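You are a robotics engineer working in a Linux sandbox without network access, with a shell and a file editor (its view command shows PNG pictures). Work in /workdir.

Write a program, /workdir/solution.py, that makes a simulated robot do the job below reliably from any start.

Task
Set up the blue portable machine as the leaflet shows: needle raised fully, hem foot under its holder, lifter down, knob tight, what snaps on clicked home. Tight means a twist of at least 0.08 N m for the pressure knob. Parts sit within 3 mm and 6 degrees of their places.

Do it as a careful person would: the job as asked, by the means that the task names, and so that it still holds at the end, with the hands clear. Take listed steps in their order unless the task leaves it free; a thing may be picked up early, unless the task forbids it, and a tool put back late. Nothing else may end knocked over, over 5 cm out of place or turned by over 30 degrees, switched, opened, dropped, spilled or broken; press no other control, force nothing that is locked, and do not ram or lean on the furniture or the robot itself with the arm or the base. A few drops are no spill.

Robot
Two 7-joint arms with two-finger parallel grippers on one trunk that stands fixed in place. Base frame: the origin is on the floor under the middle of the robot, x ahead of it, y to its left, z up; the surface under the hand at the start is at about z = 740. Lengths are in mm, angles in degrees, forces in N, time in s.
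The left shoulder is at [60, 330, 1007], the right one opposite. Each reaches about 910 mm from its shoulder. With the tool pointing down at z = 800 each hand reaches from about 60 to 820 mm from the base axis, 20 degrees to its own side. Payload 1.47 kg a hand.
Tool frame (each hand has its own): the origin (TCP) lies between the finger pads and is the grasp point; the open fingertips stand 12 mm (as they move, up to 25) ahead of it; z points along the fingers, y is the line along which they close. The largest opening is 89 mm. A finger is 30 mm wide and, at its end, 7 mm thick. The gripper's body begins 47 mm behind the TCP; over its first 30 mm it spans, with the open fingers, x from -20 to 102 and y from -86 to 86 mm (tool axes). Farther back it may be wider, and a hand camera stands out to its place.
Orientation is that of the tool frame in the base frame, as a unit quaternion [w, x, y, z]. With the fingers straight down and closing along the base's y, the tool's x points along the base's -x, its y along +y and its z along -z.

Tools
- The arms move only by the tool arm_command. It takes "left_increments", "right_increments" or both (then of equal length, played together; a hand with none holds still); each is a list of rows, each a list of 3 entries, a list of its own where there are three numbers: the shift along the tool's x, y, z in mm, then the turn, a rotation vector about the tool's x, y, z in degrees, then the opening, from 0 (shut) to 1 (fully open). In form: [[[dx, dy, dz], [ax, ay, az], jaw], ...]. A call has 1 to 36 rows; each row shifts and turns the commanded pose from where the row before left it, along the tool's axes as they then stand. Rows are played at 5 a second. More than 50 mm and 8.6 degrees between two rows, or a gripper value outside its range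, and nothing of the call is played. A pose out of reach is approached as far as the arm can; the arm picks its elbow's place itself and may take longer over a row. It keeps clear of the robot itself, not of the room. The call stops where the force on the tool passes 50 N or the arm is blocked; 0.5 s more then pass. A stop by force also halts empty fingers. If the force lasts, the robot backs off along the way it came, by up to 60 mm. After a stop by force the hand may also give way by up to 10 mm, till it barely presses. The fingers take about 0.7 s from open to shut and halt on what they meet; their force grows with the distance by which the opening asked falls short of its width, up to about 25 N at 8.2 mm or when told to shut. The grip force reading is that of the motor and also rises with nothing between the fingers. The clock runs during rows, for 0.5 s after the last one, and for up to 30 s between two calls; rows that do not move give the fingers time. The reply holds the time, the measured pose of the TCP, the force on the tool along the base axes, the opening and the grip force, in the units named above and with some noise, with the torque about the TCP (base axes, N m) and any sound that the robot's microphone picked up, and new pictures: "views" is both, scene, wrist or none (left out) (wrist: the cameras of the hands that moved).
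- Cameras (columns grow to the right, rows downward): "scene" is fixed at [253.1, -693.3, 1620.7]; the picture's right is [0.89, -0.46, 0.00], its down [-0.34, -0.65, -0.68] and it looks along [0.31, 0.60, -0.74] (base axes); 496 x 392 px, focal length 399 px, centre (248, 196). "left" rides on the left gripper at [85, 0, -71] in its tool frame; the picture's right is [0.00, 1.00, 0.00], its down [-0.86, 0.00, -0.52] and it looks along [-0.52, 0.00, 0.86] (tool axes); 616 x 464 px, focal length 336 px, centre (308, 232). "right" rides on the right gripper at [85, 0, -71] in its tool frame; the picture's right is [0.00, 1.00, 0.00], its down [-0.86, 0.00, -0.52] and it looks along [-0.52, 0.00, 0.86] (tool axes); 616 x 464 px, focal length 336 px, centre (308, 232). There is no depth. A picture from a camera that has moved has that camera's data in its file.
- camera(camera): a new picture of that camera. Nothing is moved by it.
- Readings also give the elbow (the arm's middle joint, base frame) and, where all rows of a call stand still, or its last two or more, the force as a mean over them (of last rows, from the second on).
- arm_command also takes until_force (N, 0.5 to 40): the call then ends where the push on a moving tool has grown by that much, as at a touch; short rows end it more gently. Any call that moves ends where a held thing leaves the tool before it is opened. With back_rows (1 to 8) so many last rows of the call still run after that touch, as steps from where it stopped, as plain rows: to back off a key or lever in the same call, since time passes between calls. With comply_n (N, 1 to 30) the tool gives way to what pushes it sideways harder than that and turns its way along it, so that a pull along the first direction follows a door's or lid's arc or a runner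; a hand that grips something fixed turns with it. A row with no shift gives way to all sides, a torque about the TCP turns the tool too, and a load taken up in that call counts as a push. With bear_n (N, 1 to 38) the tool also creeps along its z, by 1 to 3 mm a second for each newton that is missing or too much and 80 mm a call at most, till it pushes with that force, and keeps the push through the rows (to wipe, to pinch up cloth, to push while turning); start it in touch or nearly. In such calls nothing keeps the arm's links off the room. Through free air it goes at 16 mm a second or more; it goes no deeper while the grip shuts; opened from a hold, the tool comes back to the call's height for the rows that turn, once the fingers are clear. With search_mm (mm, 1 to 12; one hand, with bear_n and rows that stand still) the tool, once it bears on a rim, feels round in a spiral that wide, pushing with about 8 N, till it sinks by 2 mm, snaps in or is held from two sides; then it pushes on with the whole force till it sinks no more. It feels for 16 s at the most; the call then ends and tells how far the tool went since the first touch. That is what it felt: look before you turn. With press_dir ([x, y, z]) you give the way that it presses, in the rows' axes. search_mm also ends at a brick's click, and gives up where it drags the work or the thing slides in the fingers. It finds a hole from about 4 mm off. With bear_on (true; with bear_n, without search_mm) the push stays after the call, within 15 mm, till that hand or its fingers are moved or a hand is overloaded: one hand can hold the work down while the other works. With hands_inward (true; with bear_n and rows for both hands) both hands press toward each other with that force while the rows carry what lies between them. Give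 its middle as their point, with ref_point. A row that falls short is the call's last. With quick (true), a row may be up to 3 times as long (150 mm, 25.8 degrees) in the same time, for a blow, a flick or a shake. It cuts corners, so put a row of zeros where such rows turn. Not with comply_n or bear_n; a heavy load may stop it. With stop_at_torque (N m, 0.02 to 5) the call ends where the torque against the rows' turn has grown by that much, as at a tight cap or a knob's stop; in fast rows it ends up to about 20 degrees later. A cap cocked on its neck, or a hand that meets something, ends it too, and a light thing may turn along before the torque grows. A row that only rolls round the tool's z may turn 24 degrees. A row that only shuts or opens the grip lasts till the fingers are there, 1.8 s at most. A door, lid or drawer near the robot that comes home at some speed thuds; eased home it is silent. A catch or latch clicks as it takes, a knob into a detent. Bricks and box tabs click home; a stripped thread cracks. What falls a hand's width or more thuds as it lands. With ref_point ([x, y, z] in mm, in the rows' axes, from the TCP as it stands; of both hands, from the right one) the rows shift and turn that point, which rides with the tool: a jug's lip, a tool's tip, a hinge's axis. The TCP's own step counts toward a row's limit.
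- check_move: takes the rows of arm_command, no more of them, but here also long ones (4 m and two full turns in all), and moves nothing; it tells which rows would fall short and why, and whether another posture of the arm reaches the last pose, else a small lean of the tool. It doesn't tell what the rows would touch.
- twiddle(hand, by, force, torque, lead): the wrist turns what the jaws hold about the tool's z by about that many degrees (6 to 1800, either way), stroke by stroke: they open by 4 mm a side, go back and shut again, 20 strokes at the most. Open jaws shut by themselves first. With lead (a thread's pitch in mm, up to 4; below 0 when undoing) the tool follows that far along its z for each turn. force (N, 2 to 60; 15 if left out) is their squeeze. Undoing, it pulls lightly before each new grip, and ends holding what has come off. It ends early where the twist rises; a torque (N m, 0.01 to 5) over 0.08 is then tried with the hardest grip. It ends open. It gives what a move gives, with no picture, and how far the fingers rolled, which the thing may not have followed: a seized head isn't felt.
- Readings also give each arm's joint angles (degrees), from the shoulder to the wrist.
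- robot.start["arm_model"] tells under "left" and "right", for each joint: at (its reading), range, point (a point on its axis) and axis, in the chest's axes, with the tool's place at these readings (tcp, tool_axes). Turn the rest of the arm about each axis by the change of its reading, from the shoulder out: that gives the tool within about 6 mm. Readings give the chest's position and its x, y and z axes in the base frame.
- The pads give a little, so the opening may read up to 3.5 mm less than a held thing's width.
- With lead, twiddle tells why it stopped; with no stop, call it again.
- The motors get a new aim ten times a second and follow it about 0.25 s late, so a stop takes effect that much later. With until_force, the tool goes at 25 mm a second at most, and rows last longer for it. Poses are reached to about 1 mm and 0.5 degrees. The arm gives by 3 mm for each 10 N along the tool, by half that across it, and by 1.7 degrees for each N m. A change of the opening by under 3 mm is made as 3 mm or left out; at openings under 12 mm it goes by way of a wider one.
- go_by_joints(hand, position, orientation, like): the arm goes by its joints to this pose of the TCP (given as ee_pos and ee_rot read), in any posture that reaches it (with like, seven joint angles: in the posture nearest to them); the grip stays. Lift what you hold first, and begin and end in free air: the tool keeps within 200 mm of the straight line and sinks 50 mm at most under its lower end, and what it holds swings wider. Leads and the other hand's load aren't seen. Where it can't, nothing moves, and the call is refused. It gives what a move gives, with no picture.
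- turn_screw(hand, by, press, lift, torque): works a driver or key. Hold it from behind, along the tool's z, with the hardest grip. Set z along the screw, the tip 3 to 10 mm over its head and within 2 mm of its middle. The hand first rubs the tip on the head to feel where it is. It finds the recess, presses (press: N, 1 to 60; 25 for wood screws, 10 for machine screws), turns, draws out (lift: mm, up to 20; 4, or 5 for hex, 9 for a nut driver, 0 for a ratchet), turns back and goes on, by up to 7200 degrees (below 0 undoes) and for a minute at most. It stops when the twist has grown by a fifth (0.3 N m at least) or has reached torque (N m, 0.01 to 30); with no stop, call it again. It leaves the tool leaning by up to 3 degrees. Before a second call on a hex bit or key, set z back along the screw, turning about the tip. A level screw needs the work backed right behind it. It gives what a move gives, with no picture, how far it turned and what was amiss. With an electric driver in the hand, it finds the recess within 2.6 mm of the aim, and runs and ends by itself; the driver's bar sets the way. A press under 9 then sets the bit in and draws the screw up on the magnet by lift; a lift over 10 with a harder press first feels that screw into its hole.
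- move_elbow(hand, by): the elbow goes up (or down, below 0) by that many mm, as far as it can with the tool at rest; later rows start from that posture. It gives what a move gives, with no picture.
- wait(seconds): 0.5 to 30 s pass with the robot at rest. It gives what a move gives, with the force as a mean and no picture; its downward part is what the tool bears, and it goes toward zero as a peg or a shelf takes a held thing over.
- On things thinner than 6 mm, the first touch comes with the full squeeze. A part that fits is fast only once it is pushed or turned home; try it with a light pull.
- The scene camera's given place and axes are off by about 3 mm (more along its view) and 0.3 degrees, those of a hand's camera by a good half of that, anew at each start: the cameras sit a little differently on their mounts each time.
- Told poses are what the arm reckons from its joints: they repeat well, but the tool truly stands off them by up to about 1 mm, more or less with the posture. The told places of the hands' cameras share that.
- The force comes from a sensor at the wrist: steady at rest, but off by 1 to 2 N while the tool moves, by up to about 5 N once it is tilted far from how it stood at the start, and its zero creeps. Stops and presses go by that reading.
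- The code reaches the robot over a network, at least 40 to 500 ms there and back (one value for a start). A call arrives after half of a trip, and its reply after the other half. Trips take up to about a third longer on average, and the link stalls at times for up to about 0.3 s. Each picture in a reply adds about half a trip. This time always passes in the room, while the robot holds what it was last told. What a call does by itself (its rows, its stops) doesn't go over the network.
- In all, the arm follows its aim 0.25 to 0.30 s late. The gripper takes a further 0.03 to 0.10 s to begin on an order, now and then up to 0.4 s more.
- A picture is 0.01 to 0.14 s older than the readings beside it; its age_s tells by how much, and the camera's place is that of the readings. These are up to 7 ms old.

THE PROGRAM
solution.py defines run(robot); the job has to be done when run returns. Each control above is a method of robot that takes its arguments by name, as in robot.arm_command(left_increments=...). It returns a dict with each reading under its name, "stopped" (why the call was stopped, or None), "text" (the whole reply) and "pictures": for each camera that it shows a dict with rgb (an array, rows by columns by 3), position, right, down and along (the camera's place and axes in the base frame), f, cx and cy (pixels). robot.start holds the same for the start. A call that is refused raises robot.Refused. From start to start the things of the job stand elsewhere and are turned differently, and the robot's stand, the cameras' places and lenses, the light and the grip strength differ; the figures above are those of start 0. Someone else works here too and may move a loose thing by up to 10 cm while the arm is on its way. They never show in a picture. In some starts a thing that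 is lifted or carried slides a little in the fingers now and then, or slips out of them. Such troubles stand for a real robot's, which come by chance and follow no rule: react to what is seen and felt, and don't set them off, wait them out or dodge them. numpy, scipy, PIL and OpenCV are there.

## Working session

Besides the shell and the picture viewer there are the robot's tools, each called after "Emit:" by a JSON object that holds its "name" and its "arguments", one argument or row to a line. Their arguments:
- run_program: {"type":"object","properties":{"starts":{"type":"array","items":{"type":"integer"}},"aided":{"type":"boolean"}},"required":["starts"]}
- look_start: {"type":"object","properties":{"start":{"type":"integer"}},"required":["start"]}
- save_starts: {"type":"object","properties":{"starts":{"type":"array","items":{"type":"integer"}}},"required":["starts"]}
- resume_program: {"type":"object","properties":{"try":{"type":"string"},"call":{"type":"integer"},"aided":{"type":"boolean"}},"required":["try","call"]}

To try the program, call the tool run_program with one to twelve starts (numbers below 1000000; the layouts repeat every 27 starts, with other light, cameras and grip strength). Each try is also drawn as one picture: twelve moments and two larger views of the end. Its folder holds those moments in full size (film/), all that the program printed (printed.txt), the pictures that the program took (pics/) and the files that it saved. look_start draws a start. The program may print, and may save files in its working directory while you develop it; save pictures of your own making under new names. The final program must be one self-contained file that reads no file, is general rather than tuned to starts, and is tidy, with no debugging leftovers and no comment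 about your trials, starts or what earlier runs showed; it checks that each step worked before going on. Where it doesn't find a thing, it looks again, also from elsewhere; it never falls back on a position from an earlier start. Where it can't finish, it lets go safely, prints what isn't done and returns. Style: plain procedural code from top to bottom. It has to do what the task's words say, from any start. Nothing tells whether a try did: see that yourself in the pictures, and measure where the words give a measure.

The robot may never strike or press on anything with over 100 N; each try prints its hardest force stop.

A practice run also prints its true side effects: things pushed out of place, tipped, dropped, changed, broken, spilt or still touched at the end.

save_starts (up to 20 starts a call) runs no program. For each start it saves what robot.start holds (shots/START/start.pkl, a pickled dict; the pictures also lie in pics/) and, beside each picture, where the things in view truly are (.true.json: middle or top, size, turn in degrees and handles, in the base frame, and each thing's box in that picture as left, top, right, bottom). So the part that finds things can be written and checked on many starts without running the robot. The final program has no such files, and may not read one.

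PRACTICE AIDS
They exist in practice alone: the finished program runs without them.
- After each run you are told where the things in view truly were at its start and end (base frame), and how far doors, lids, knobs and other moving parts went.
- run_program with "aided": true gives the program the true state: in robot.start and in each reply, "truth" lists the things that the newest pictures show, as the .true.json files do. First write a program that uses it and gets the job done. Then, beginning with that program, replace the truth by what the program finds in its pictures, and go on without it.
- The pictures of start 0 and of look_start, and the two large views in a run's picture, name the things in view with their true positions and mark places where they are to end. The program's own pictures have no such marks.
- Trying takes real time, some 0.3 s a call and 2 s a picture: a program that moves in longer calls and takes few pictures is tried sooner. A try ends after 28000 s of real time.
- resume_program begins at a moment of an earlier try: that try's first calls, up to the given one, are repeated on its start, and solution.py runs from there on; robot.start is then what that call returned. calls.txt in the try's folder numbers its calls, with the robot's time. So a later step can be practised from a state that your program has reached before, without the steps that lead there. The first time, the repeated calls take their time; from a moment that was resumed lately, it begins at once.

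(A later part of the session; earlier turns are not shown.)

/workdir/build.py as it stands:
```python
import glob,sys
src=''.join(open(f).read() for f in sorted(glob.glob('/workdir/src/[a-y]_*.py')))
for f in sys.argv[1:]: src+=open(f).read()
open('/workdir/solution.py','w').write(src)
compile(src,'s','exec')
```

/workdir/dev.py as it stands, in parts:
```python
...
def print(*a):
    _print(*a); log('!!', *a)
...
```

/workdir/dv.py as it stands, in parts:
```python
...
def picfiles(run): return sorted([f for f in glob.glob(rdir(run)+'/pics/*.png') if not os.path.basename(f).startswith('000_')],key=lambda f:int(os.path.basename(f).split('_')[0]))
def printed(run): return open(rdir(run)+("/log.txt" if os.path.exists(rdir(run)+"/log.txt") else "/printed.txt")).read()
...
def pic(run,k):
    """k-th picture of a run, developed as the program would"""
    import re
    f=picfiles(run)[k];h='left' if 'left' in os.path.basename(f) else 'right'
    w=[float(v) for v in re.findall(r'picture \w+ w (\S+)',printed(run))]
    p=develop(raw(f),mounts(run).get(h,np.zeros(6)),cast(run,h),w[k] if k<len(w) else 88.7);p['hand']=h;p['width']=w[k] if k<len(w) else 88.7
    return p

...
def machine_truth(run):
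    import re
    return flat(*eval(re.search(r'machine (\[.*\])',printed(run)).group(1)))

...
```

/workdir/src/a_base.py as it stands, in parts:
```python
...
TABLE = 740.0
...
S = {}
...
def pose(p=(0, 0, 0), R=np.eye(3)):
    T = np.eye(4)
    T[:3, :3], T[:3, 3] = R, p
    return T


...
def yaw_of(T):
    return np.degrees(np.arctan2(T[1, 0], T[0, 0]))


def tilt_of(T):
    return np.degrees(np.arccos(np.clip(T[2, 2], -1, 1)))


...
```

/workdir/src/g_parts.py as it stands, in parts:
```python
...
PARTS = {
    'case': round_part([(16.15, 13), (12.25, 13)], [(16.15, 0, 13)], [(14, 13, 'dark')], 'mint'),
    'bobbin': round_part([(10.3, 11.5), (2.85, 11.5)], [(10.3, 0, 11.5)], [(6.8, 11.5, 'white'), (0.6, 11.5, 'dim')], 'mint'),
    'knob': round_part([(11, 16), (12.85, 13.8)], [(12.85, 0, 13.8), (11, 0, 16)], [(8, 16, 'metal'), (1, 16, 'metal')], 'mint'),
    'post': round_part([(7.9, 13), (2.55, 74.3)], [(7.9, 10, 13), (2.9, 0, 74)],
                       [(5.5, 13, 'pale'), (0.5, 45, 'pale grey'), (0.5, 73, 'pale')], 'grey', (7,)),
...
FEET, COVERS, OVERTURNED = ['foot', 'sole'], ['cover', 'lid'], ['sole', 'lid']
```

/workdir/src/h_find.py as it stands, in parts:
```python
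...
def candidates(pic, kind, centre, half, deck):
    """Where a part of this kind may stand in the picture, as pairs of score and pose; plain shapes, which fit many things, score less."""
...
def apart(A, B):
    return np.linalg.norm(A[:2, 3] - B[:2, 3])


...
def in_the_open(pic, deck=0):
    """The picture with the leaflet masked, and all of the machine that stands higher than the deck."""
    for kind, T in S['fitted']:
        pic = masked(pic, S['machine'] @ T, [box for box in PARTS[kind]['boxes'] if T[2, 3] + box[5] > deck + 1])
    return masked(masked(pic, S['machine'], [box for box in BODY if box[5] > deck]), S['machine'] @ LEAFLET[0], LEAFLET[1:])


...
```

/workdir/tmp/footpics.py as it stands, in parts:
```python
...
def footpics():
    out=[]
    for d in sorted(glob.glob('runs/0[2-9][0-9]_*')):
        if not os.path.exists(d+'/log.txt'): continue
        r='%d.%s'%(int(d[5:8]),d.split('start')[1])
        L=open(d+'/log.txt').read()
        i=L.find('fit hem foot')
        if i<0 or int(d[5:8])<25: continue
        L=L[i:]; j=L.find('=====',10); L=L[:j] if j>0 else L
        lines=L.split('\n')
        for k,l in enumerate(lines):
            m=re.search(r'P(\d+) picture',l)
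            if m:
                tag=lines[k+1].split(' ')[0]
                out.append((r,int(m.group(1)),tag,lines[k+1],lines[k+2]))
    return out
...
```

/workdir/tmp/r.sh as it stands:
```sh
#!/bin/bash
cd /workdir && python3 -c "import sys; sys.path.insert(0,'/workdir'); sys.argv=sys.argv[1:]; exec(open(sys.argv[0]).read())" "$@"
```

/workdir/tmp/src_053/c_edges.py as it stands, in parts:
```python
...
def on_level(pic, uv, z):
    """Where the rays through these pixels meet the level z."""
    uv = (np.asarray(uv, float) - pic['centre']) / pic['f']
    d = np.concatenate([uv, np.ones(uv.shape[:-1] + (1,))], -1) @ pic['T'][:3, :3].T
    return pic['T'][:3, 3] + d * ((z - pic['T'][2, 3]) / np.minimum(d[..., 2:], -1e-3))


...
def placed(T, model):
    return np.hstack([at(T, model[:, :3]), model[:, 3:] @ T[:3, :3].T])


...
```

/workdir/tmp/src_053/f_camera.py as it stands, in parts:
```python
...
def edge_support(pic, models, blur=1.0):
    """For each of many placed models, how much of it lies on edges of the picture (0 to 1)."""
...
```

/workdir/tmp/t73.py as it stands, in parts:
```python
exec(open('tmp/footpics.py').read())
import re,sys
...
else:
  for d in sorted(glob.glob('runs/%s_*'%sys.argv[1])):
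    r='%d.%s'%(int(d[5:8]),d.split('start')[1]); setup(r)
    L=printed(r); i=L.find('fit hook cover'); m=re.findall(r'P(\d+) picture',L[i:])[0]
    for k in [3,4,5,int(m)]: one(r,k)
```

View /workdir/tmp/o.png

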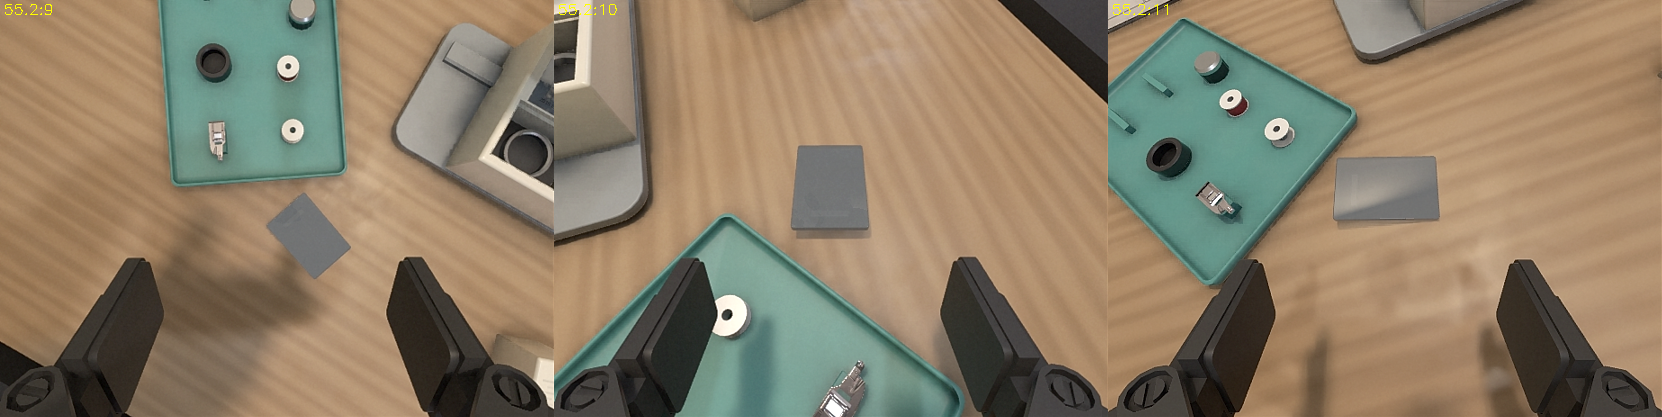

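```bash
cd /workdir && cat > tmp/t75.py <<'EOF'
exec(open('tmp/footpics.py').read())
import re,sys
def setup(r):
    M=machine_truth(r)
    S.update(machine=M,room=pose(M[:3,3]),things=[],trays=[],fitted=[],placed=[],lost=None,sore=[],missed=[],setbacks=0)
def one(r,k):
    p=in_the_open(pic(r,k)); c=on_level(p,p['centre'],TABLE); out=[]
    for kind in COVERS:
        cs=sorted(candidates(p,kind,c,230,0),key=lambda c:-c[0]); f=[]
        for s,T in cs:
            if s>0.36 and all(apart(T,U)>25 for _,U in f): f.append((s,T))
        rib=PARTS['cover']['edges']; rib=rib[rib[:,2]>10]
        out.append(' '.join('%.2f(%d,%d,%d|%d t%.0f rib %.2f d%d)'%(s,*T[:3,3],yaw_of(T),tilt_of(T),edge_support(p,placed(T,rib)),np.linalg.norm(T[:3,3]-p['T'][:3,3])) for s,T in f))
    if out[0] or out[1]: print(r,k,out[0],' | lid ',out[1])
if sys.argv[1]=='u':
    for r in ('52.8','52.1','52.19'):
        setup(r); n=len(picfiles(r))
        for k in range(n-5,n): one(r,k)
    setup('55.2')
    for k in range(9,14): one('55.2',k)
else:
  for d in sorted(glob.glob('runs/%s_*'%sys.argv[1])):
    r='%d.%s'%(int(d[5:8]),d.split('start')[1]); setup(r)
    L=printed(r); i=L.find('fit hook cover'); m=re.findall(r'P(\d+) picture',L[i:])[0]
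    for k in [3,4,5,int(m)]: one(r,k)
EOF
python3 build.py dev.py; (tmp/r.sh tmp/t75.py u > tmp/a.txt 2>&1 &  tmp/r.sh tmp/t75.py 053 > tmp/b.txt 2>&1; wait); cat tmp/a.txt; echo; cat tmp/b.txt
```

```text
52.8 20 0.65(452,165,746|29 t8 rib 0.04 d295)  | lid  0.74(452,165,747|29 t8 rib 0.04 d294)
52.8 21 0.66(451,165,745|29 t8 rib 0.06 d295)  | lid  0.74(451,165,746|29 t9 rib 0.05 d295)
52.8 22 0.56(452,165,743|30 t5 rib 0.02 d199)  | lid  0.63(453,165,744|30 t5 rib 0.02 d198)
52.8 23 0.64(453,166,747|29 t9 rib 0.02 d197)  | lid  0.70(453,166,746|30 t8 rib 0.02 d197)
52.8 24 0.63(452,165,746|29 t9 rib 0.02 d196)  | lid  0.69(452,165,745|29 t8 rib 0.03 d197)
52.1 10 0.65(402,-117,746|30 t7 rib 0.07 d292)  | lid  0.73(402,-117,746|30 t8 rib 0.06 d292)
52.1 11 0.60(403,-113,744|30 t7 rib 0.06 d295)  | lid  0.68(403,-113,745|30 t7 rib 0.06 d294)
52.1 12 0.59(401,-116,744|30 t7 rib 0.02 d195)  | lid  0.67(401,-116,744|30 t7 rib 0.02 d195)
52.1 13 0.62(402,-115,746|29 t9 rib 0.01 d193)  | lid  0.71(402,-115,746|29 t9 rib 0.01 d193)
52.1 14 0.51(404,-113,745|31 t7 rib 0.05 d195)  | lid  0.63(404,-113,745|30 t9 rib 0.05 d195)
52.19 10 0.66(403,44,747|169 t10 rib 0.06 d288)  | lid  0.74(403,44,748|169 t11 rib 0.05 d287)
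52.19 11 0.64(404,45,746|170 t8 rib 0.08 d294)  | lid  0.72(404,45,747|170 t9 rib 0.06 d292)
52.19 12 0.60(403,45,744|-9 t7 rib 0.01 d191)  | lid  0.67(403,45,744|169 t8 rib 0.01 d191)
52.19 13 0.65(405,44,744|169 t8 rib 0.02 d192)  | lid  0.75(405,44,744|169 t8 rib 0.02 d191)
52.19 14 0.60(405,45,744|-9 t8 rib 0.02 d198)  | lid  0.70(404,46,746|170 t9 rib 0.00 d195)
55.2 9 0.62(440,104,744|-18 t7 rib 0.01 d298)  | lid  0.72(440,104,745|161 t8 rib 0.02 d297)
55.2 10 0.65(439,103,745|-18 t10 rib 0.41 d210)  | lid  0.64(439,103,745|161 t10 rib 0.02 d210)
55.2 11 0.62(441,104,743|-19 t8 rib 0.01 d218)  | lid  0.70(440,104,744|160 t7 rib 0.00 d217)
55.2 12 0.65(439,103,744|-19 t10 rib 0.42 d209)  | lid  0.64(439,103,744|160 t10 rib 0.01 d209)
55.2 13 0.58(441,104,743|-19 t8 rib 0.01 d218)  | lid  0.72(440,104,744|160 t8 rib 0.00 d217)

53.58 16 0.96(316,170,740|-108 t1 rib 0.97 d215)  | lid  0.57(316,170,741|71 t0 rib 0.02 d215)
53.59 20 0.85(478,357,740|126 t1 rib 0.75 d212)  | lid  0.52(478,357,740|126 t1 rib 0.75 d212)
53.61 3 0.87(436,116,742|-9 t0 rib 0.94 d354)  | lid  0.50(436,115,744|170 t1 rib 0.01 d352)
53.61 16 0.83(437,116,741|-9 t1 rib 0.81 d214)  | lid  0.52(437,117,741|170 t1 rib 0.01 d214)
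53.62 5 0.80(481,393,739|-96 t7 rib 0.58 d366)  | lid  0.72(482,393,743|83 t9 rib 0.00 d362)
53.62 16 0.72(483,393,746|-96 t6 rib 0.41 d201)  | lid  0.69(483,393,746|83 t6 rib 0.01 d201)
53.63 5 0.81(717,449,743|-50 t3 rib 0.86 d355)  | lid  0.46(716,449,746|129 t0 rib 0.01 d351)
53.63 16 0.55(715,448,749|129 t2 rib 0.01 d199)  | lid  0.45(715,448,749|129 t2 rib 0.01 d199)
53.65 5 0.72(410,365,739|7 t2 rib 0.23 d374)  | lid  0.60(410,365,741|7 t3 rib 0.23 d373)
53.65 16 0.84(411,365,740|7 t1 rib 0.95 d208)  | lid  0.48(411,365,741|7 t1 rib 0.93 d207)
53.66 3 0.88(425,196,739|-33 t1 rib 0.91 d384)  | lid  0.51(424,195,742|146 t2 rib 0.03 d381)
53.66 5 0.79(424,198,739|-33 t0 rib 0.51 d378)  | lid  0.49(425,199,742|147 t2 rib 0.01 d375)
53.66 16 0.89(423,198,740|-33 t1 rib 0.97 d205)  | lid  0.51(423,198,741|146 t2 rib 0.02 d204)
53.67 3 0.47(547,268,746|173 t5 rib 0.50 d400)  | lid  0.39(546,266,749|173 t5 rib 0.46 d396)
53.67 5 0.74(544,269,742|173 t21 rib 0.93 d351)  | lid  0.62(545,270,746|172 t23 rib 0.91 d347)
53.67 16 0.72(545,272,749|172 t21 rib 0.43 d199)  | lid  0.64(545,272,749|172 t21 rib 0.42 d199)
53.68 3 0.79(432,209,740|-74 t1 rib 0.76 d370)  | lid  0.46(432,206,745|105 t2 rib 0.02 d365)
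53.68 5 0.41(432,210,741|-74 t0 rib 0.06 d407)  | lid  
53.68 16 0.96(432,209,740|-74 t0 rib 0.96 d215)  | lid  0.57(432,209,740|105 t0 rib 0.02 d215)
53.69 5 0.80(639,475,746|-71 t2 rib 0.88 d344)  | lid  0.45(639,475,747|108 t2 rib 0.02 d343)
53.69 16 0.85(637,475,751|-71 t0 rib 0.95 d202)  | lid  0.48(637,475,751|108 t1 rib 0.02 d202)
53.70 3 0.85(490,32,742|-174 t3 rib 0.90 d337)  | lid  0.61(489,32,744|5 t4 rib 0.01 d335)
53.70 5 0.68(490,32,741|-173 t3 rib 0.96 d449)  | lid  0.43(492,36,746|6 t3 rib 0.00 d442)
53.70 18 0.86(489,32,739|-174 t1 rib 0.93 d210)  | lid  0.50(489,32,739|5 t1 rib 0.01 d210)
53.72 17 0.68(595,351,740|-75 t2 rib 0.15 d211)  | lid  0.53(595,351,740|104 t3 rib 0.01 d211)
```

```bash
cd /workdir && cat src/k_place.py
```

```text
# ---------------------------------------------------------------- putting parts in place

def seat_way(step, T):
    """The poses from which the tool looks at a seat, stands over it, and is at it."""
    above = shifted(T, step['rise'] * Z)
    return [shifted(above, step['up'] * Z - step['back'] * ahead(T)), above, T]


def seat_options(step, hand, grip):
    seat, options = S['machine'] @ step['seat'] @ flat(0, step['slide'], 0), []
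    straight = bearing(hand, seat[:3, 3]) - yaw_of(seat)
    for yaw in straight + np.arange(-60, 61, 10) if step['free'] else [0]:
        T = seat @ flat(0, 0, 0, yaw) @ grip['G']
        way = seat_way(step, T) + [swung(T, seat[:3, 3], Z, a) for a in step['swings']]
        options.append(dict(hand=hand, way=way, width=grip['width'] + 7, yaw=yaw, cost=0.4 * abs(yaw - straight) * step['free']))
    return options


def line_up(hand, step):
    """Bring the held part near its seat and measure both in one picture; gives the part's pose when it is there."""
    plan = begin_at(seat_options(step, hand, S[hand]['held']), 'the place of the ' + step['name'], False)
    find_marks(measure_held(hand, look(hand)), step['seat'][:3, 3])
    step.update(plan=plan, grip=S[hand]['held']['grip'], clicks=S['clicks'])
    return S['machine'] @ step['seat'] @ flat(0, step['slide'], 0, plan['yaw'])


def height_over(hand, P):
    """How high the held part is over the pose P."""
    return (here(hand) @ inv(S[hand]['held']['G']))[2, 3] - P[2, 3]


def push_home(hand, T, direction, force):
    """Push along a direction with this force, going no farther beyond T than the arm gives under it."""
    feel(hand, shifted(here(hand), ((T[:3, 3] - here(hand)[:3, 3]) @ direction + 3 + 0.5 * force) * direction), force, step=1.5)


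def gauge(hand, step, P):
    """Learn by touch how low the held part hangs, by standing it on the machine's top before its seat P."""
    held, start = S[hand]['held'], here(hand)
    spot = shifted(P, (TOP - step['seat'][2, 3]) * Z - 21 * S['machine'][:3, 0])
    T = spot @ held['G']
    go(hand, shifted(T, (start[2, 3] - T[2, 3]) * Z))
    if feel(hand, shifted(T, -(sunk(held) + 2) * Z), 3, step=2):
        held['G'] = shifted(held['G'], height_over(hand, spot) * Z)
    go(hand, shifted(spot @ held['G'], step['rise'] * Z), shifted(P @ held['G'], step['rise'] * Z), step=8)


def silent(step):
    """Whether a part that snaps on has not done so yet."""
    return step['snaps'] and S['clicks'] == step['clicks']


def put_on(hand, step):
    """Lower the held part to its seat, feeling for the way in if it lands on a rim; push it home and leave it there."""
    P, held = line_up(hand, step), S[hand]['held']
    go(hand, shifted(P @ held['G'], step['rise'] * Z), rest=1)
    measure_held(hand, look(hand))
    if step['topples'] and (sunk(held) > 2.5 or S['setbacks']):
        gauge(hand, step, P)
    T = P @ held['G']
    go(hand, shifted(T, step['rise'] * Z), step=8)
    if not feel(hand, shifted(T, (step['entry'] + 3) * Z), 6):
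        settle(hand, shifted(T, (step['entry'] + 3) * Z))
    S['placed'] = [(step['kind'], step['seat'] @ flat(0, step['slide'], 0))]
    for tries_left in (2, 1, 0):
        feel(hand, shifted(here(hand), (-step['past'] - sunk(held) - height_over(hand, P)) * Z), 6)
        if height_over(hand, P) < step['stuck'] or (step['snaps'] and not silent(step)):
            break
        if not tries_left:
            raise Trouble('the %s does not go in' % step['name'])
        feel_round(hand)
    for k, force in enumerate(step['push']):
        if not k or silent(step):
            push_home(hand, shifted(T, -sunk(held) * Z), -Z, force)
    if step['topples'] and silent(step):
        raise Trouble('the %s does not click' % step['name'])
    let_go(hand, step['rise'] - height_over(hand, P) + sunk(held))
    go(hand, seat_way(step, T)[0])


def look_at_seat(step):
    """Gives the hand that left a part at its seat, and its picture of that place."""
    hand = step['plan']['hand']
    options = [o for o in seat_options(step, hand, step['grip']) if abs(o['yaw'] - step['plan']['yaw']) < 6]
    begin_at(options, 'the place of the ' + step['name'], False)
    if S[hand]['jaw'] < step['grip']['width']:
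        jaws(hand, WIDEST)
    return hand, masked(look(hand), S['machine'], BODY[:int(step['seat'][2, 3] < 100)])


def inspect(step):
    """Look at a part that was left at its seat; gives the hand that did, and the part's pose in the seat's frame."""
    kind, high = step['kind'], min(step['stuck'], 11)
    spread = (1, 1.5, 2, 1, 1, 0.01 if kind in ROUND else 3)
    guesses = {(0, 0), (0, high / 2), (0, high), (step['slide'] / 2, 0), (step['slide'], 0)}
    for last_look in (False, True):
        hand, pic = look_at_seat(step)
        seat = S['machine'] @ step['seat']
        fits = [fit_part([pic], PARTS[kind], seat @ flat(0, y, z), spread, (6, 4, 2.5, 1.5)) for y, z in guesses]
        Q, share = max(fits, key=lambda fit: fit[1] - 0.02 * abs(fit[0][2, 3] - seat[2, 3]))
        if share > 0.4:
            break
        if last_look:
            S['placed'] = []
            raise Trouble('the %s does not show in its place' % step['name'])
        find_machine()
    if apart(seat, Q) > 1.5:
        with contextlib.suppress(Moved):
            find_marks(masked(pic, Q, PARTS[kind]['boxes']), step['seat'][:3, 3])
    S['placed'] = [(kind, inv(S['machine']) @ Q)]
    return hand, inv(S['machine'] @ step['seat']) @ Q


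def note_fitted(step, D):
    """Accept a part whose pose in its seat's frame is D, if that is near enough."""
    if np.linalg.norm(D[:2, 3]) > 2.8 or not -3 < D[2, 3] < 4.2 or (step['kind'] not in ROUND and abs(yaw_of(D)) > 5):
        raise Moved('the %s is not quite in its place' % step['name'])
    S['fitted'].append((step['kind'], step['seat'] @ flat(D[0, 3], D[1, 3], 0)))
    S['placed'] = []


def press_on(hand, step, force):
    """Press with the fingertips on the part at its seat; gives how high over its seat they found it."""
    gap, height = step['press']
    way = seat_way(step, corner_at(at(S['machine'] @ step['seat'], (0, 0, height - 1)), here(hand)[:3, :3], gap))
    S[hand]['jaw'], S[hand]['way'] = gap, way
    go(hand, way[0], way[1], step=12)
    feel(hand, way[2], 5, step=5)
    push_home(hand, way[2], -Z, force)
    high = here(hand)[2, 3] - way[2][2, 3] - 1
    go(hand, way[1], step=8)
    S[hand]['jaw'] = step['grip']['width'] + 7
    go(hand, seat_way(step, S['machine'] @ step['seat'] @ flat(0, 0, 0, step['plan']['yaw']) @ step['grip']['G'])[0])
    return high


def see_home(step):
    """Check a part at its seat, and press on it if it seems to stand high or has not clicked as it should."""
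    hand, D = inspect(step)
    for force in (28, 36):
        if step['press'] and (silent(step) or D[2, 3] > 3) and np.linalg.norm(D[:2, 3]) < 4:
            high = press_on(hand, step, force if step['snaps'] else 10)
            hand, D = inspect(step)
            D[2, 3] = min(D[2, 3], high)
    if silent(step):
        raise Trouble('the %s does not click' % step['name'])
    note_fitted(step, D)


def wrench(hand):
    """Force and torque on the tool, in its own axes."""
    return np.array([S[hand]['force'], S[hand]['torque']]) @ here(hand)[:3, :3]


def twist_on(hand, centre, idle):
    """The twist about the upright through centre that resists a clockwise turn; idle is the wrench of the open hand."""
    force, torque = (wrench(hand) - idle) @ here(hand)[:3, :3].T
    return (torque + np.cross(here(hand)[:3, 3] - centre, force) / 1000)[2]


def tighten(step):
    """Turn the knob on its stud, stroke by stroke, till two strokes in a row find it tight."""
    hand, D = inspect(step)
    half, width = step['swings'][0], step['grip']['width']
    P = S['machine'] @ step['seat'] @ flat(0, 0, 0, step['plan']['yaw'])
    middle, centre, high = P @ step['grip']['G'], P[:3, 3], np.clip(D[2, 3], 2, 8)
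    way, angle, tight = seat_way(step, middle), 0, 0

    def arc_to(end):
        return [shifted(swung(middle, centre, Z, a), high * Z) for a in np.linspace(angle, end, int(abs(end - angle) / 8) + 2)[1:]]

    S[hand]['jaw'] = width + 8
    go(hand, way[1], step=12)
    if feel(hand, shifted(middle, high * Z), 6):
        raise Trouble('the fingers met something on their way to the knob')
    for _ in range(45):
        go(hand, *arc_to(half), degrees=8.5, rest=2)
        angle, idle = half, wrench(hand)
        if abs(jaws(hand, 0) - width) > 4:
            raise Trouble('the knob is not between the fingers')
        held_back = glide(hand, *arc_to(-half), degrees=8.5, stop_at_torque=0.13)['stopped']
        for _ in range(5 if held_back else 0):
            glide(hand, swung(here(hand), centre, Z, -2), rest=3)
            if twist_on(hand, centre, idle) > 0.15:
                break
        tight = tight + 1 if held_back and twist_on(hand, centre, idle) > 0.12 else 0
        angle = wrap(yaw_of(here(hand) @ inv(middle)))
        high = max(2, high - (half - angle) / 450)
        jaws(hand, width + 8)
        if tight == 2:
            break
    lift(hand, step['rise'] - high, step=8)
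    go(hand, way[1], way[0])
    if tight < 2:
        raise Trouble('the knob does not get tight')
    note_fitted(step, inspect(step)[1])


def push_along(step):
    """Push the extension along its rail with the side of the left fingers till it is flush with the bed."""
    _, D = inspect(step)
    for force in (5, 8):
        if D[1, 3] < 1.5:
            break
        M, options = S['machine'], []
        side, left = at(M @ step['seat'], (10, 28.5, 16)), M[:3, 1]
        for lean in (0, 15, 30):
            for tilt in (20, 30, 40):
                T = corner_at(side, M[:3, :3] @ turn(X, -tilt) @ aim(0, lean), 0)
                clear = shifted(T, (D[1, 3] + 20) * left)
                options.append(dict(hand='left', way=[shifted(clear, 70 * Z), clear], T=T, width=0, cost=lean + abs(tilt - 30)))
        plan = begin_at(options, 'the side of the extension', False)
        jaws('left', 0)
        go('left', plan['way'][1], step=12)
        feel('left', plan['T'], force, step=2)
        go('left', *plan['way'][::-1], step=12)
        _, D = inspect(step)
    note_fitted(step, D)


def before_holder(hand, step, G):
    """Go to where the tool waits before the holder."""
    seat = S['machine'] @ step['seat']
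    S[hand]['way'] = [here(hand), shifted(seat @ G, 7 * Z - 32 * seat[:3, 0])]
    go(hand, S[hand]['way'][1], rest=1)


def reach_under(hand, T):
    """Slide the fingers along the needle plate to T, under the machine's head; at a touch, come back a little and get into line."""
    forward = S['machine'][:3, 0]
    go(hand, shifted(T, -12 * forward), step=8, rest=2)
    if feel(hand, T, 3, step=1.5):
        short = (T[:3, 3] - here(hand)[:3, 3]) @ forward
        if short > 3.5:
            raise Trouble('something is in the way under the holder')
        T = shifted(T, -(short + 0.7) * forward)
        glide(hand, T, rest=1)
    settle(hand, T, forward)


def slip_under(hand, step):
    """Slide the foot under its holder, toe to the front and heel raised so that the fingers clear the thumb screw, and leave it there."""
    line_up(hand, step)
    held, forward = S[hand]['held'], S['machine'][:3, 0]
    before_holder(hand, step, held['G'])
    find_marks(measure_held(hand, look(hand)), step['seat'][:3, 3])
    fingertips = at(held['G'], (-15, 0, tip_depth(held['width'])))
    S['placed'] = [('foot', step['seat'])]
    reach_under(hand, S['machine'] @ step['seat'] @ pose((-0.2, 0, max(2.4, 1.8 - fingertips[2])), turn(Y, -7)) @ held['G'])
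    jaws(hand, held['width'] + 5)
    S[hand]['held'] = None
    go(hand, shifted(here(hand), 3 * Z - 3 * forward), shifted(here(hand), 4 * Z - 15 * forward), S[hand]['way'][1], step=5)
    go(hand, S[hand]['way'][0])


def foot_offset(pic, seat):
    """The foot's pose in its seat's frame, sought on a grid by its outline, its two dark bars and its tone, warmer than the plate's."""
    plate = at(seat, [(x, y, 0) for x in range(6, 17, 2) for y in (-24, -20, -16, 16, 20, 24)])
    warm = np.clip((pic['tone'][..., 0] - np.median(sample(pic['tone'], project(pic, plate))[:, 0])) / 0.05, 0, 1)
    rim = outline([(x, y, 1.2) for x, y in FOOT_OUTLINE], 2)
    inner, core, outer = (rim[:, :3] + s * np.cross(Z, rim[:, 3:]) for s in (0.9, 2.5, -1.2))
    shifts = np.array([(x, y, 0) for x in np.arange(-14, 10.1, 0.5) for y in np.arange(-9, 9.1, 0.5)])
    moves, found = (shifts @ seat[:3, :3].T)[:, None], []
    for yaw in range(-30, 31, 2):
        P = seat @ flat(0, 0, 0, yaw)
        inside, outside = (sample(warm, project(pic, at(P, p) + moves)).mean(1) for p in (np.vstack([inner, core]), outer))
        bar, before, behind = (sample(pic['tone'], project(pic, at(P, FOOT_BARS + d * X) + moves))[..., 2] for d in (0, -1.8, 1.8))
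        score = edge_support(pic, placed(P, PARTS['foot']['edges']) + np.dstack([moves, 0 * moves]), 0.7)
        score += inside - outside + 0.4 * np.tanh((before + behind) / 2 - bar).mean(1) - 0.004 * abs(yaw)
        found.append((score.max(), (inside - outside)[score.argmax()], flat(*shifts[score.argmax()], yaw)))
    _, contrast, D = max(found, key=lambda f: f[0])
    if contrast < 0.39:
        S['placed'] = []
        raise Trouble('the foot does not show in its place')
    return D


def drag_foot(hand, step, D, shift):
    """Bear with the shut fingertips on the front of the foot, which lies at D, clear of the needle, and draw it along by shift."""
    seat = S['machine'] @ step['seat']
    G = corner_at(at(D, (min(-9, -10.5 - D[0, 3]), 0.5, 0)), aim(0, 78), 0)
    S[hand]['jaw'] = 0
    before_holder(hand, step, G)
    reach_under(hand, shifted(seat @ G, 7.5 * Z))
    feel(hand, shifted(here(hand), -8.5 * Z), 3, step=1.5)
    T = here(hand)
    glide(hand, T, T, shifted(T, seat[:3, :3] @ (shift + 0.4 * unit(shift))), step=3, rest=2, bear_n=3, press_dir=(-Z @ T[:3, :3]).tolist())
    glide(hand, shifted(here(hand), 9 * Z), step=3, rest=1)
    go(hand, shifted(here(hand), -15 * seat[:3, 0]), S[hand]['way'][0], step=10)


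def push_foot(hand, step, D):
    """Find the bed by touch before the foot, which lies short of its seat at D, and push it on by its toe with the shut fingertips."""
    seat = S['machine'] @ step['seat']
    G, forward = corner_at(vec(-19.5, D[1, 3] - 0.6, 0), aim(0, 75), 0), seat[:3, 0]
    start = shifted(seat @ G, (D[0, 3] - 4) * forward)
    S[hand]['jaw'] = 0
    before_holder(hand, step, G)
    go(hand, shifted(start, 7 * Z), step=8, rest=1)
    feel(hand, shifted(start, -3 * Z), 3, step=1.5)
    T = shifted(seat @ G, (here(hand)[2, 3] + 1.8 - start[2, 3]) * Z)
    glide(hand, shifted(T, (D[0, 3] - 4) * forward), rest=1)
    feel(hand, T, 4, step=1.5)
    go(hand, shifted(here(hand), 5 * Z - 10 * forward), S[hand]['way'][0], step=10)


def set_straight(step):
    """Check the foot under its holder and move it to its place while it lies off; if that does not help, draw it out to take it anew."""
    for tries_left in range(5, -1, -1):
        hand, pic = look_at_seat(step)
        find_marks(masked(pic, S['machine'] @ step['seat'], [(-24, 24, -11, 11, 0, 5)]), step['seat'][:3, 3], 0.25)
        D = foot_offset(pic, S['machine'] @ step['seat'])
        if abs(yaw_of(D)) > 7:
            break
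        if abs(D[0, 3] + 0.2) < 1.9 and abs(D[1, 3]) < 1.2:
            return note_fitted(step, flat(*D[:3, 3]))
        if tries_left and abs(D[1, 3]) < 1.2 and D[0, 3] < 0:
            push_foot(hand, step, D)
        elif tries_left:
            drag_foot(hand, step, D, -vec(max(0, D[0, 3]), D[1, 3], 0))
    drag_foot(hand, step, D, -(46 + D[0, 3]) * X)
    S.update(placed=[], lost=BED * Z)
    raise Trouble('the foot lay askew under its holder')
```

```bash
cd /workdir && cat src/b_arm.py; cat dev.py | head -150; cat tmp/t74.py
```

```text
# ---------------------------------------------------------------- the arms' geometry

LOW = vec(-175, -116, -175, -3, -175, -95, -175)
HIGH = vec(175, 118, 175, 181, 175, 178, 175)
SHOULDER = {'left': vec(60, 330, 1007), 'right': vec(60, -330, 1007)}
SENSE = {'left': vec(-1, 1, -1, 1, -1, 1, -1), 'right': np.ones(7)}
UPPER, FORE, PALM = vec(52.5, 0, 293), vec(-77.5, 0, 342.5), vec(-76, 0, 246.8)
FLIP = np.diag([-1.0, -1.0, 1.0])
WIDEST = 88.7
FOREARM = np.array([(0, 0, 58), (0, 55, 46), (60, 62, 38), (115, 40, 42), (160, 10, 54), (220, 0, 60), (290, 0, 78)])
FINGERS, ARM = 14, 10
NEVER = 1000


def spin(axis, angles):
    i, j = (0, 1) if axis == 'z' else (2, 0)
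    R = np.zeros(np.shape(angles) + (3, 3)) + np.eye(3)
    R[..., i, i] = R[..., j, j] = np.cos(angles)
    R[..., j, i] = np.sin(angles)
    R[..., i, j] = -np.sin(angles)
    return R


def links(hand, joints):
    """Elbow, wrist, tool and joint axes for rows of joint angles."""
    a = np.radians(np.atleast_2d(joints) * SENSE[hand])
    R, axes, frames = np.eye(3), [], []
    for k, axis in enumerate('zyzyzyz'):
        R = R @ spin(axis, a[:, k])
        frames.append(R)
        axes.append(R[:, :, 2 if axis == 'z' else 1] * SENSE[hand][k])
    elbow = SHOULDER[hand] + frames[2] @ UPPER
    wrist = elbow + frames[3] @ FORE
    tcp = wrist + frames[5] @ PALM
    pivots = [SHOULDER[hand] + 0 * tcp] * 3 + [elbow, wrist, wrist, tcp]
    return dict(elbow=elbow, wrist=wrist, p=tcp, R=R @ FLIP, axes=np.stack(axes, 1), pivots=np.stack(pivots, 1))


def tool_pose(hand, joints):
    arm = links(hand, joints)
    return pose(arm['p'][0], arm['R'][0])


def postures(hand, T, step=4.0):
    """Rows of joint angles that put the tool at T, one for each angle of the last joint and each branch."""
    last = np.arange(-170, 171, step)
    R6 = T[:3, :3] @ FLIP @ spin('z', -np.radians(last * SENSE[hand][6]))
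    span = T[:3, 3] - R6 @ PALM - SHOULDER[hand]
    d = np.linalg.norm(span, axis=1, keepdims=True)
    u, la, lb = span / d, np.linalg.norm(UPPER), np.linalg.norm(FORE)
    out = []
    with np.errstate(invalid='ignore', divide='ignore'):
        a4 = np.arccos((d[:, 0] ** 2 - la ** 2 - lb ** 2) / (2 * la * lb))
        a4 += np.arctan2(UPPER[0], UPPER[2]) - np.arctan2(FORE[0], FORE[2])
        local = (spin('y', -a4) @ UPPER + FORE) / d
        ux, uz = np.sum(u * R6[:, :, 0], 1), np.sum(u * R6[:, :, 2], 1)
        for bend in (1, -1):
            a6 = np.arctan2(-ux, uz) + bend * np.arccos(local[:, 2] / np.hypot(ux, uz))
            R5 = R6 @ spin('y', -a6)
            v = np.einsum('nij,ni->nj', R5, u) * np.sign(local[:, :1])
            a5 = -np.arctan2(v[:, 1], v[:, 0])
            R3 = R5 @ spin('z', -a5) @ spin('y', -a4)
            for s in (1, -1):
                a1, a3 = np.arctan2(s * R3[:, 1, 2], s * R3[:, 0, 2]), np.arctan2(s * R3[:, 2, 1], -s * R3[:, 2, 0])
                q = np.degrees(np.c_[a1, s * np.arccos(R3[:, 2, 2]), a3, a4, a5, a6]) * SENSE[hand][:6]
                out.append(np.c_[wrap(q), last])
        q = np.vstack(out)
        return q[np.all((q > LOW) & (q < HIGH), 1)]


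def between(A, B, step, degrees):
    """Poses along the straight way from A to B, with B and without A."""
    rv = rotvec(A[:3, :3].T @ B[:3, :3])
    d = B[:3, 3] - A[:3, 3]
    n = int(max(np.linalg.norm(d) / step, np.linalg.norm(rv) / degrees)) + 1
    return [shifted(A @ nudge(np.r_[0, 0, 0, rv * k / n]), d * k / n) for k in range(1, n + 1)]


def follow(hand, joints, T):
    """The least change of the joints that takes the tool to a nearby pose, and what it then misses by."""
    for _ in range(3):
        arm = links(hand, joints)
        miss = np.c_[T[:3, 3] - arm['p'], 200 * np.radians(rotvec(T[:3, :3] @ arm['R'].transpose(0, 2, 1)))]
        J = np.concatenate([np.cross(arm['axes'], arm['p'][:, None] - arm['pivots']), 200 * arm['axes']], 2)
        step = J @ np.linalg.solve(J.transpose(0, 2, 1) @ J + 4 * np.eye(6), miss[..., None])
        joints = joints + np.clip(np.degrees(step[..., 0]), -25, 25)
    return joints, np.linalg.norm(miss, axis=1)


def tip_depth(width):
    """How far the fingertips stand ahead of the tool's origin at this opening."""
    return np.sqrt(55.0 ** 2 - (width / 2 - 8.9) ** 2) - 30.0


def hand_balls(width):
    """The hand as balls (x, y, z, radius) in the tool's frame; the first ones are the fingers."""
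    w, tip = width / 2, tip_depth(width)
    half = [(x, w + 4, tip - 4, 4) for x in (-11, 0, 11)]
    half += [(x, w + 6, tip - z, 6) for x in (-9, 9) for z in (14, 26)]
    half += [(x, w + 10, tip - 42, 11) for x in (-7, 7)]
    half += [(0, w + 26, tip - 56, 17), (0, w + 30, tip - 72, 17), (0, 28, -75, 29), (0, 18, -115, 39)]
    balls = [(x, s * y, z, r) for x, y, z, r in half for s in (1, -1)]
    balls += [(-42, y, z, 17) for y in (-18, 18) for z in (-93, -112)]
    return np.array(balls + [(87, 0, -81, 24), (58, 0, -108, 18), (0, 0, -160, 44), (0, 0, -205, 48), (0, 0, -245, 52)])


def arm_balls(hand, joints, width, load=()):
    """Centres of the balls of hand, load and arm for rows of joint angles, and their radii."""
    arm = links(hand, joints)
    tool = np.vstack([np.reshape(load, (-1, 4)), hand_balls(width)])
    centres = [np.einsum('nij,kj->nki', arm['R'], tool[:, :3]) + arm['p'][:, None]]
    forward, bulge = arm['axes'][:, 4] * SENSE[hand][4], arm['axes'][:, 5] * np.sign(SHOULDER[hand][1])
    centres += [(arm['wrist'] - back * forward + aside * bulge)[:, None] for back, aside, _ in FOREARM] + [arm['elbow'][:, None]]
    return np.concatenate(centres, 1), np.r_[tool[:, 3], FOREARM[:, 2], 92]


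def block(T, x0, x1, y0, y1, z0, z1):
    return inv(T @ flat((x0 + x1) / 2, (y0 + y1) / 2, (z0 + z1) / 2)), vec(x1 - x0, y1 - y0, z1 - z0) / 2


def gaps(centres, radii, blocks):
    """Each ball's distance from the nearest block."""
    gap = np.full(centres.shape[:-1], 500.0)
    for back, half in blocks:
        d = np.abs(at(back, centres)) - half
        gap = np.minimum(gap, np.linalg.norm(np.maximum(d, 0), axis=-1) + np.minimum(d.max(-1), 0))
    return gap - radii


def strain(hand, joints):
    """How awkward postures are.

    They are so near the joints' ends, stretched out, folded up, with the wrist straight or by the other shoulder, or the elbow low or aside."""
    arm = links(hand, joints)
    spare = np.minimum(joints - LOW, HIGH - joints)
    cost = np.sum(np.maximum(0, 25 - spare) ** 2, 1) * 0.2 + NEVER * (spare.min(1) < 3) + 0.15 * np.maximum(0, 20 - np.abs(joints[:, 5])) ** 2
    upper, span = arm['elbow'] - SHOULDER[hand], arm['wrist'] - SHOULDER[hand]
    length = np.linalg.norm(span, axis=1)
    cost += 0.08 * np.maximum(0, length - 610) ** 2 + 0.02 * np.maximum(0, 300 - length) ** 2 + NEVER * ((length > 646) | (length < 205))
    cost += 10 * np.maximum(0, 195 - np.linalg.norm(arm['wrist'] - SHOULDER[other(hand)], axis=1))
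    side = np.cross(span, Z)
    cost += 0.15 * np.abs(np.sum(upper * side, 1)) / (np.linalg.norm(side, axis=1) + 1)
    cost += 0.3 * np.maximum(0, 60 - upper[:, 2]) + np.maximum(0, np.abs(joints[:, 0]) - 90)
    return cost + 0.15 * (np.abs(joints[:, 2]) + 0.5 * np.abs(joints[:, 4]))


# ---- development only
import time, pickle, traceback, base64
np.set_printoptions(precision=1, suppress=True, linewidth=200)
KEYS = {(359, 157, 1155): 0, (352, 172, 1133): 1, (380, 92, 1154): 2, (392, 246, 1094): 3, (366, 140, 1112): 4, (383, 87, 1076): 5, (373, 118, 1132): 6, (415, 205, 1081): 7, (337, 201, 1166): 8, (340, 195, 1162): 9, (363, 147, 1155): 10, (372, 122, 1126): 11, (361, 152, 1139): 12, (332, 208, 1182): 13, (362, 147, 1136): 14, (444, 336, 1121): 15, (362, 150, 1138): 16, (346, 184, 1172): 17, (370, 128, 1103): 18, (349, 176, 1119): 19}
DEV = dict(n=-1, pic=-1, h='left', log=open('log.txt', 'w'), clock=0, fit=None)
_print = print
def log(*a):
    _print(*a, file=DEV['log'], flush=True)
def print(*a):
    _print(*a); log('!!', *a)
def start_id(robot):
    p = np.array(robot.start['left_ee_pos'])
    return next((n for k, n in KEYS.items() if np.abs(p - k).max() < 2), None)
_note = note
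def note(reply):
    r = _note(reply)
    DEV['n'] += 1; DEV['clock'] = reply['clock']
    extra = [l for l in reply['text'].split('\n') if not l.startswith(('left_', 'right_', 'left joints', 'right joints', 'clock', 'chest', 'It is shown', 'truth', 'stops so far'))]
    h = DEV['h']
    if DEV['n']:
        log('  #%d t%.0f %s' % (DEV['n'], reply['clock'], h[0]), S[h]['T'][:3, 3], 'F', S[h]['force'], 'tz %.2f' % (S[h]['torque'] @ S[h]['T'][:3, 2]), 'w', S[h]['width'], DEV.pop('what', ''), ' | '.join(extra).replace('; the commanded pose is now the measured one', '')[:300])
    return r
_play = play
def play(hand, rows, **o):
    DEV['h'] = hand; DEV['what'] = ' '.join('%s=%s' % (k, v) for k, v in o.items() if k != 'press_dir')
    return _play(hand, rows, **o)
_travel = travel
def travel(hand, goal):
    DEV['h'] = hand; DEV['what'] = 'travel'
    if type(S['robot']).__name__ != 'Spy':
        rb = S['robot']; g = rb.go_by_joints
        class Spy:
            spied = True
            def __getattr__(self, k): return getattr(rb, k)
            def go_by_joints(self, **k):
                q0 = S[k['hand']]['joints']
                try: r = g(**k)
                except rb.Refused as e:
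                    log('   refused', q0.round().tolist(), np.round(k['like']).tolist(), str(e)[:300]); raise
                q = np.array(r[k['hand'] + '_joint angles'])
                if np.abs(q - k['like']).max() > 6: log('   OTHER POSTURE', q0.round().tolist(), np.round(k['like']).tolist(), q.round().tolist())
                return r
        S['robot'] = Spy()
    r = _travel(hand, goal)
    if not r: log('travel refused')
    return r
_look = look
def look(h):
    p = _look(h); DEV['n'] += 1; DEV['pic'] += 1; p['n'] = DEV['pic']
    log('  #%d P%d picture %s w %.1f' % (DEV['n'], p['n'], h, S[h]['width']))
    return p
_fit_edges = fit_edges
def fit_edges(pics, models, *a, **k):
    x, share = _fit_edges(pics, models, *a, **k)
    DEV['fit'] = pics, models(x), share
    DEV['fits'] = DEV.get('fits', [])[-20:] + [DEV['fit']]
    return x, share
def overlay(tag):
    pics, models, share = DEV['fit']
    pic = pics[-1]; uv = project(pic, models[-1][:, :3]); ok = shows(pic, models[-1][:, :3])
    if not ok.any(): ok[:] = True
    r = np.clip(np.ptp(uv[ok], axis=0).max() / 2 + 15, 50, 260); s = 200 / r; o = (uv[ok].max(0) + uv[ok].min(0)) / 2 - r
    im = cv2.warpAffine(pic['rgb'][:, :, ::-1], np.array([[s, 0, -o[0] * s], [0, s, -o[1] * s]]), (400, 400), flags=cv2.INTER_CUBIC)
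    im = np.clip(255 * (im / 255 * 1.1) ** 0.8, 0, 255).astype(np.uint8)
    for p, k in zip(np.clip((uv - o) * s, -999, 999), ok):
        cv2.circle(im, (int(p[0] * 8), int(p[1] * 8)), 7, (0, 255, 0) if k else (0, 0, 255), -1, cv2.LINE_AA, 3)
    cv2.putText(im, '%d %s %.2f' % (pic.get('n', -1), tag, share), (3, 14), 0, 0.5, (0, 255, 255), 1)
    cv2.imwrite('dbg_%03d_%s.jpg' % (pic.get('n', -1), tag), im)
    return share
def six(T):
    return np.r_[T[:3, 3], rotvec(T[:3, :3])]
def wrapped(f, after):
    def g(*a, **k):
        t = time.process_time()
        try: r = f(*a, **k)
        except Trouble as e:
            after(e, time.process_time() - t, *a); raise
        after(r, time.process_time() - t, *a)
        return r
    return g
def bad(r): return isinstance(r, Trouble)
calibrate = wrapped(calibrate, lambda r, t, h: (log('mount', h, S[h]['mount'].tolist()), log('cast', h, S[h]['cast'].tolist())))
find_machine = wrapped(find_machine, lambda r, t: bad(r) or log('machine', [*map(float, S['machine'][:3, 3].round(2)), round(float(yaw_of(S['machine'])), 2)]))
notice = wrapped(notice, lambda r, t, *a: log('notice %.1fs' % t, ' '.join('%s(%d,%d,%d|%d %.2f%s)' % (v['kind'], *v['T'][:3, 3], yaw_of(v['T']), v['score'], ' ' + (thread_of(v) or '') if v['kind'] in ('bobbin', 'reel') else '') for v in r)))
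locate = wrapped(locate, lambda r, t, pics, kind, *a: log('locate', kind, six(r[0]), '%.2f' % r[1], overlay('loc') and ''))
find_marks = wrapped(find_marks, lambda r, t, *a: log('marks', r if bad(r) else r[0], '%.2f' % overlay('marks'), 'M', S['machine'][:3, 3], '%.2f' % yaw_of(S['machine'])))
begin_at = wrapped(begin_at, lambda r, t, o, what, *a: log('begin_at', what, '%.1fs' % t, r if bad(r) else (r['hand'], 'cost %d' % r['cost'], 'head %d lean %d' % (np.degrees(np.arctan2(*ahead(r['way'][-1])[1::-1])), np.degrees(np.arccos(np.clip(-r['way'][-1][2, 2], -1, 1)))), S[r['hand']]['joints'].round().tolist())))
_measure_held = measure_held
def measure_held(hand, pic):
    try: return _measure_held(hand, pic)
    finally:
        held = S[hand]['held']
        if held:
            P = pic['tool'] @ inv(held['G']); share = max(f[2] for f in DEV['fits'] if f[0][-1].get('n') == pic['n'])
            DEV['fit'] = [pic], [placed(P, edges_seen(PARTS[held['kind']], P, pic))], share
            log('held moved', six(held['first'] @ inv(held['G'])), '%.2f' % overlay('held'))
height_over = wrapped(height_over, lambda r, t, *a: log('   height %.1f' % r))
gauge = wrapped(gauge, lambda r, t, h, *a: bad(r) or log('gauged %.1f' % sunk(S[h]['held'])))
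press_on = wrapped(press_on, lambda r, t, *a: log('pressed', a[2], r if bad(r) else '%.1f' % r))
twist_on = wrapped(twist_on, lambda r, t, *a: log('   twist %.3f' % r))
def best_overlay(tag):
    DEV['fit'] = max([f for f in DEV['fits'] if f[0][-1].get('n') == DEV['pic']] or DEV['fits'], key=lambda f: f[2])
    return overlay(tag)
inspect = wrapped(inspect, lambda r, t, step: log('inspect', r if bad(r) else six(r[1]), '%.2f' % best_overlay('insp')))
foot_offset = wrapped(foot_offset, lambda r, t, *a: log('foot offset', r if bad(r) else six(r)))
note_fitted = wrapped(note_fitted, lambda r, t, step, Q: log('fitted' if not bad(r) else 'NOT FITTED', step['name'], six(Q), 'clicks', S['clicks']))
mark_angle = wrapped(mark_angle, lambda r, t, pic: log('mark', r))
lifter_angle = wrapped(lifter_angle, lambda r, t, pic: log('lifter', r))
_persist = persist
def persist(action, *what):
    log('=====', action.__name__, what[0]['name'] if what else '', 'call', DEV['n'], 't %.0f' % DEV['clock'], 'cpu %.0f' % time.process_time())
    pickle.dump({k: v for k, v in S.items() if k not in ('robot', 'views')}, open('state_%04d.pkl' % DEV['n'], 'wb'))
    return _persist(action, *what)
_run = run
def run(robot):
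    try: _run(robot)
    except Exception: print(traceback.format_exc())
    log('===== END t %.0f cpu %.0f' % (DEV['clock'], time.process_time()))
def only(robot, names, views=(2, 1, 0)):
    steps = {s['name']: s for s in part_steps()}
    try:
        begin(robot)
        notice(find_machine(), PARTS, S['machine'][:3, 3], 450)
        S['views'] = [survey(*AROUND[k]) for k in views]
        for name in names:
            try: persist(fit, steps[name]) if name in steps else persist(globals()[name])
            except Trouble as e:
                print('Not done:', name, e); S['placed'] = []
                if any(S[h]['held'] for h in HANDS): break
        for hand in HANDS: park(hand)
    except Exception:
        print(traceback.format_exc())
    _print('\n' * 2000)

def resume(robot, state=None, **jaw):
    S.update(robot=robot, clicks=0, setbacks=0, machine=None, room=None, things=[], trays=[], fitted=[], placed=[], lost=None, sore=[], missed=[], views=[])
    for hand in HANDS: S[hand] = dict(jaw=WIDEST, held=None, way=None, mount=np.zeros(6), cast=np.zeros(3))
    if state: S.update(pickle.loads(base64.b64decode(state)))
    note(robot.start)
    for hand in HANDS: S[hand]['jaw'] = jaw.get(hand, S[hand]['width'])
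import glob,re,collections,numpy as np
cnt=collections.defaultdict(lambda:collections.Counter()); zs=collections.defaultdict(list); ev=[]
for d in sorted(glob.glob('runs/0[34][0-9]_*')+glob.glob('runs/053_*')):
    try: L=open(d+'/log.txt').read()
    except: continue
    if L.count('===== fit')<4: continue
    run=int(d[5:8])
    for blk in L.split('===== fit ')[1:]:
        name=blk.split(' call')[0]; kind=name.replace('left ','').replace('right ','').replace('red ','').replace('yellow ','')
        blk=blk.split('=====')[0]
        cnt[kind]['n']+=1
        m=re.findall(r'held moved \[([^\]]*)\]',blk)
        sl=[abs(float(x.split()[2])) for x in m]
        drop=re.findall(r'#\d+ t(\d+) \w \[([^\]]*)\].*held thing left',blk)
        if drop or 'has left the fingers' in blk: cnt[kind]['drop']+=1; ev.append((d[5:],kind,drop[:2]))
        elif sl and max(sl)>3: cnt[kind]['slide']+=1
        if run>=45:
            # carry: from the last locate to begin_at place
            for seg in re.findall(r'locate [^\n]*\n((?:  #[^\n]*\n|   [^\n]*\n|held[^\n]*\n|begin_at a place[^\n]*\n)+)begin_at (?:the place|a bare)',blk):
                rows=re.findall(r'#\d+ t(\d+) (\w) \[([^\]]*)\] F \[[^\]]*\] tz \S+ w (\S+)',seg)
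                h=rows[0][1]; pts=[(int(t),*map(float,p.split())) for t,hh,p,w in rows if hh==h]
                P=np.array(pts); k=P[:,3].argmin(); P=P[k:]
                zs[kind].append((P[:,3].max(),P[-1,0]-P[0,0],P[:,1].min(),len(P)))
for k,c in cnt.items():
    z=np.array(zs[k]); print(k,dict(c),'zmax pct',np.percentile(z[:,0],[25,50,75,90]).round(),'time',np.percentile(z[:,1],[25,50,75,90]),'xmin',np.percentile(z[:,2],[3,10,25]).round())
for e in ev: print(e)
```

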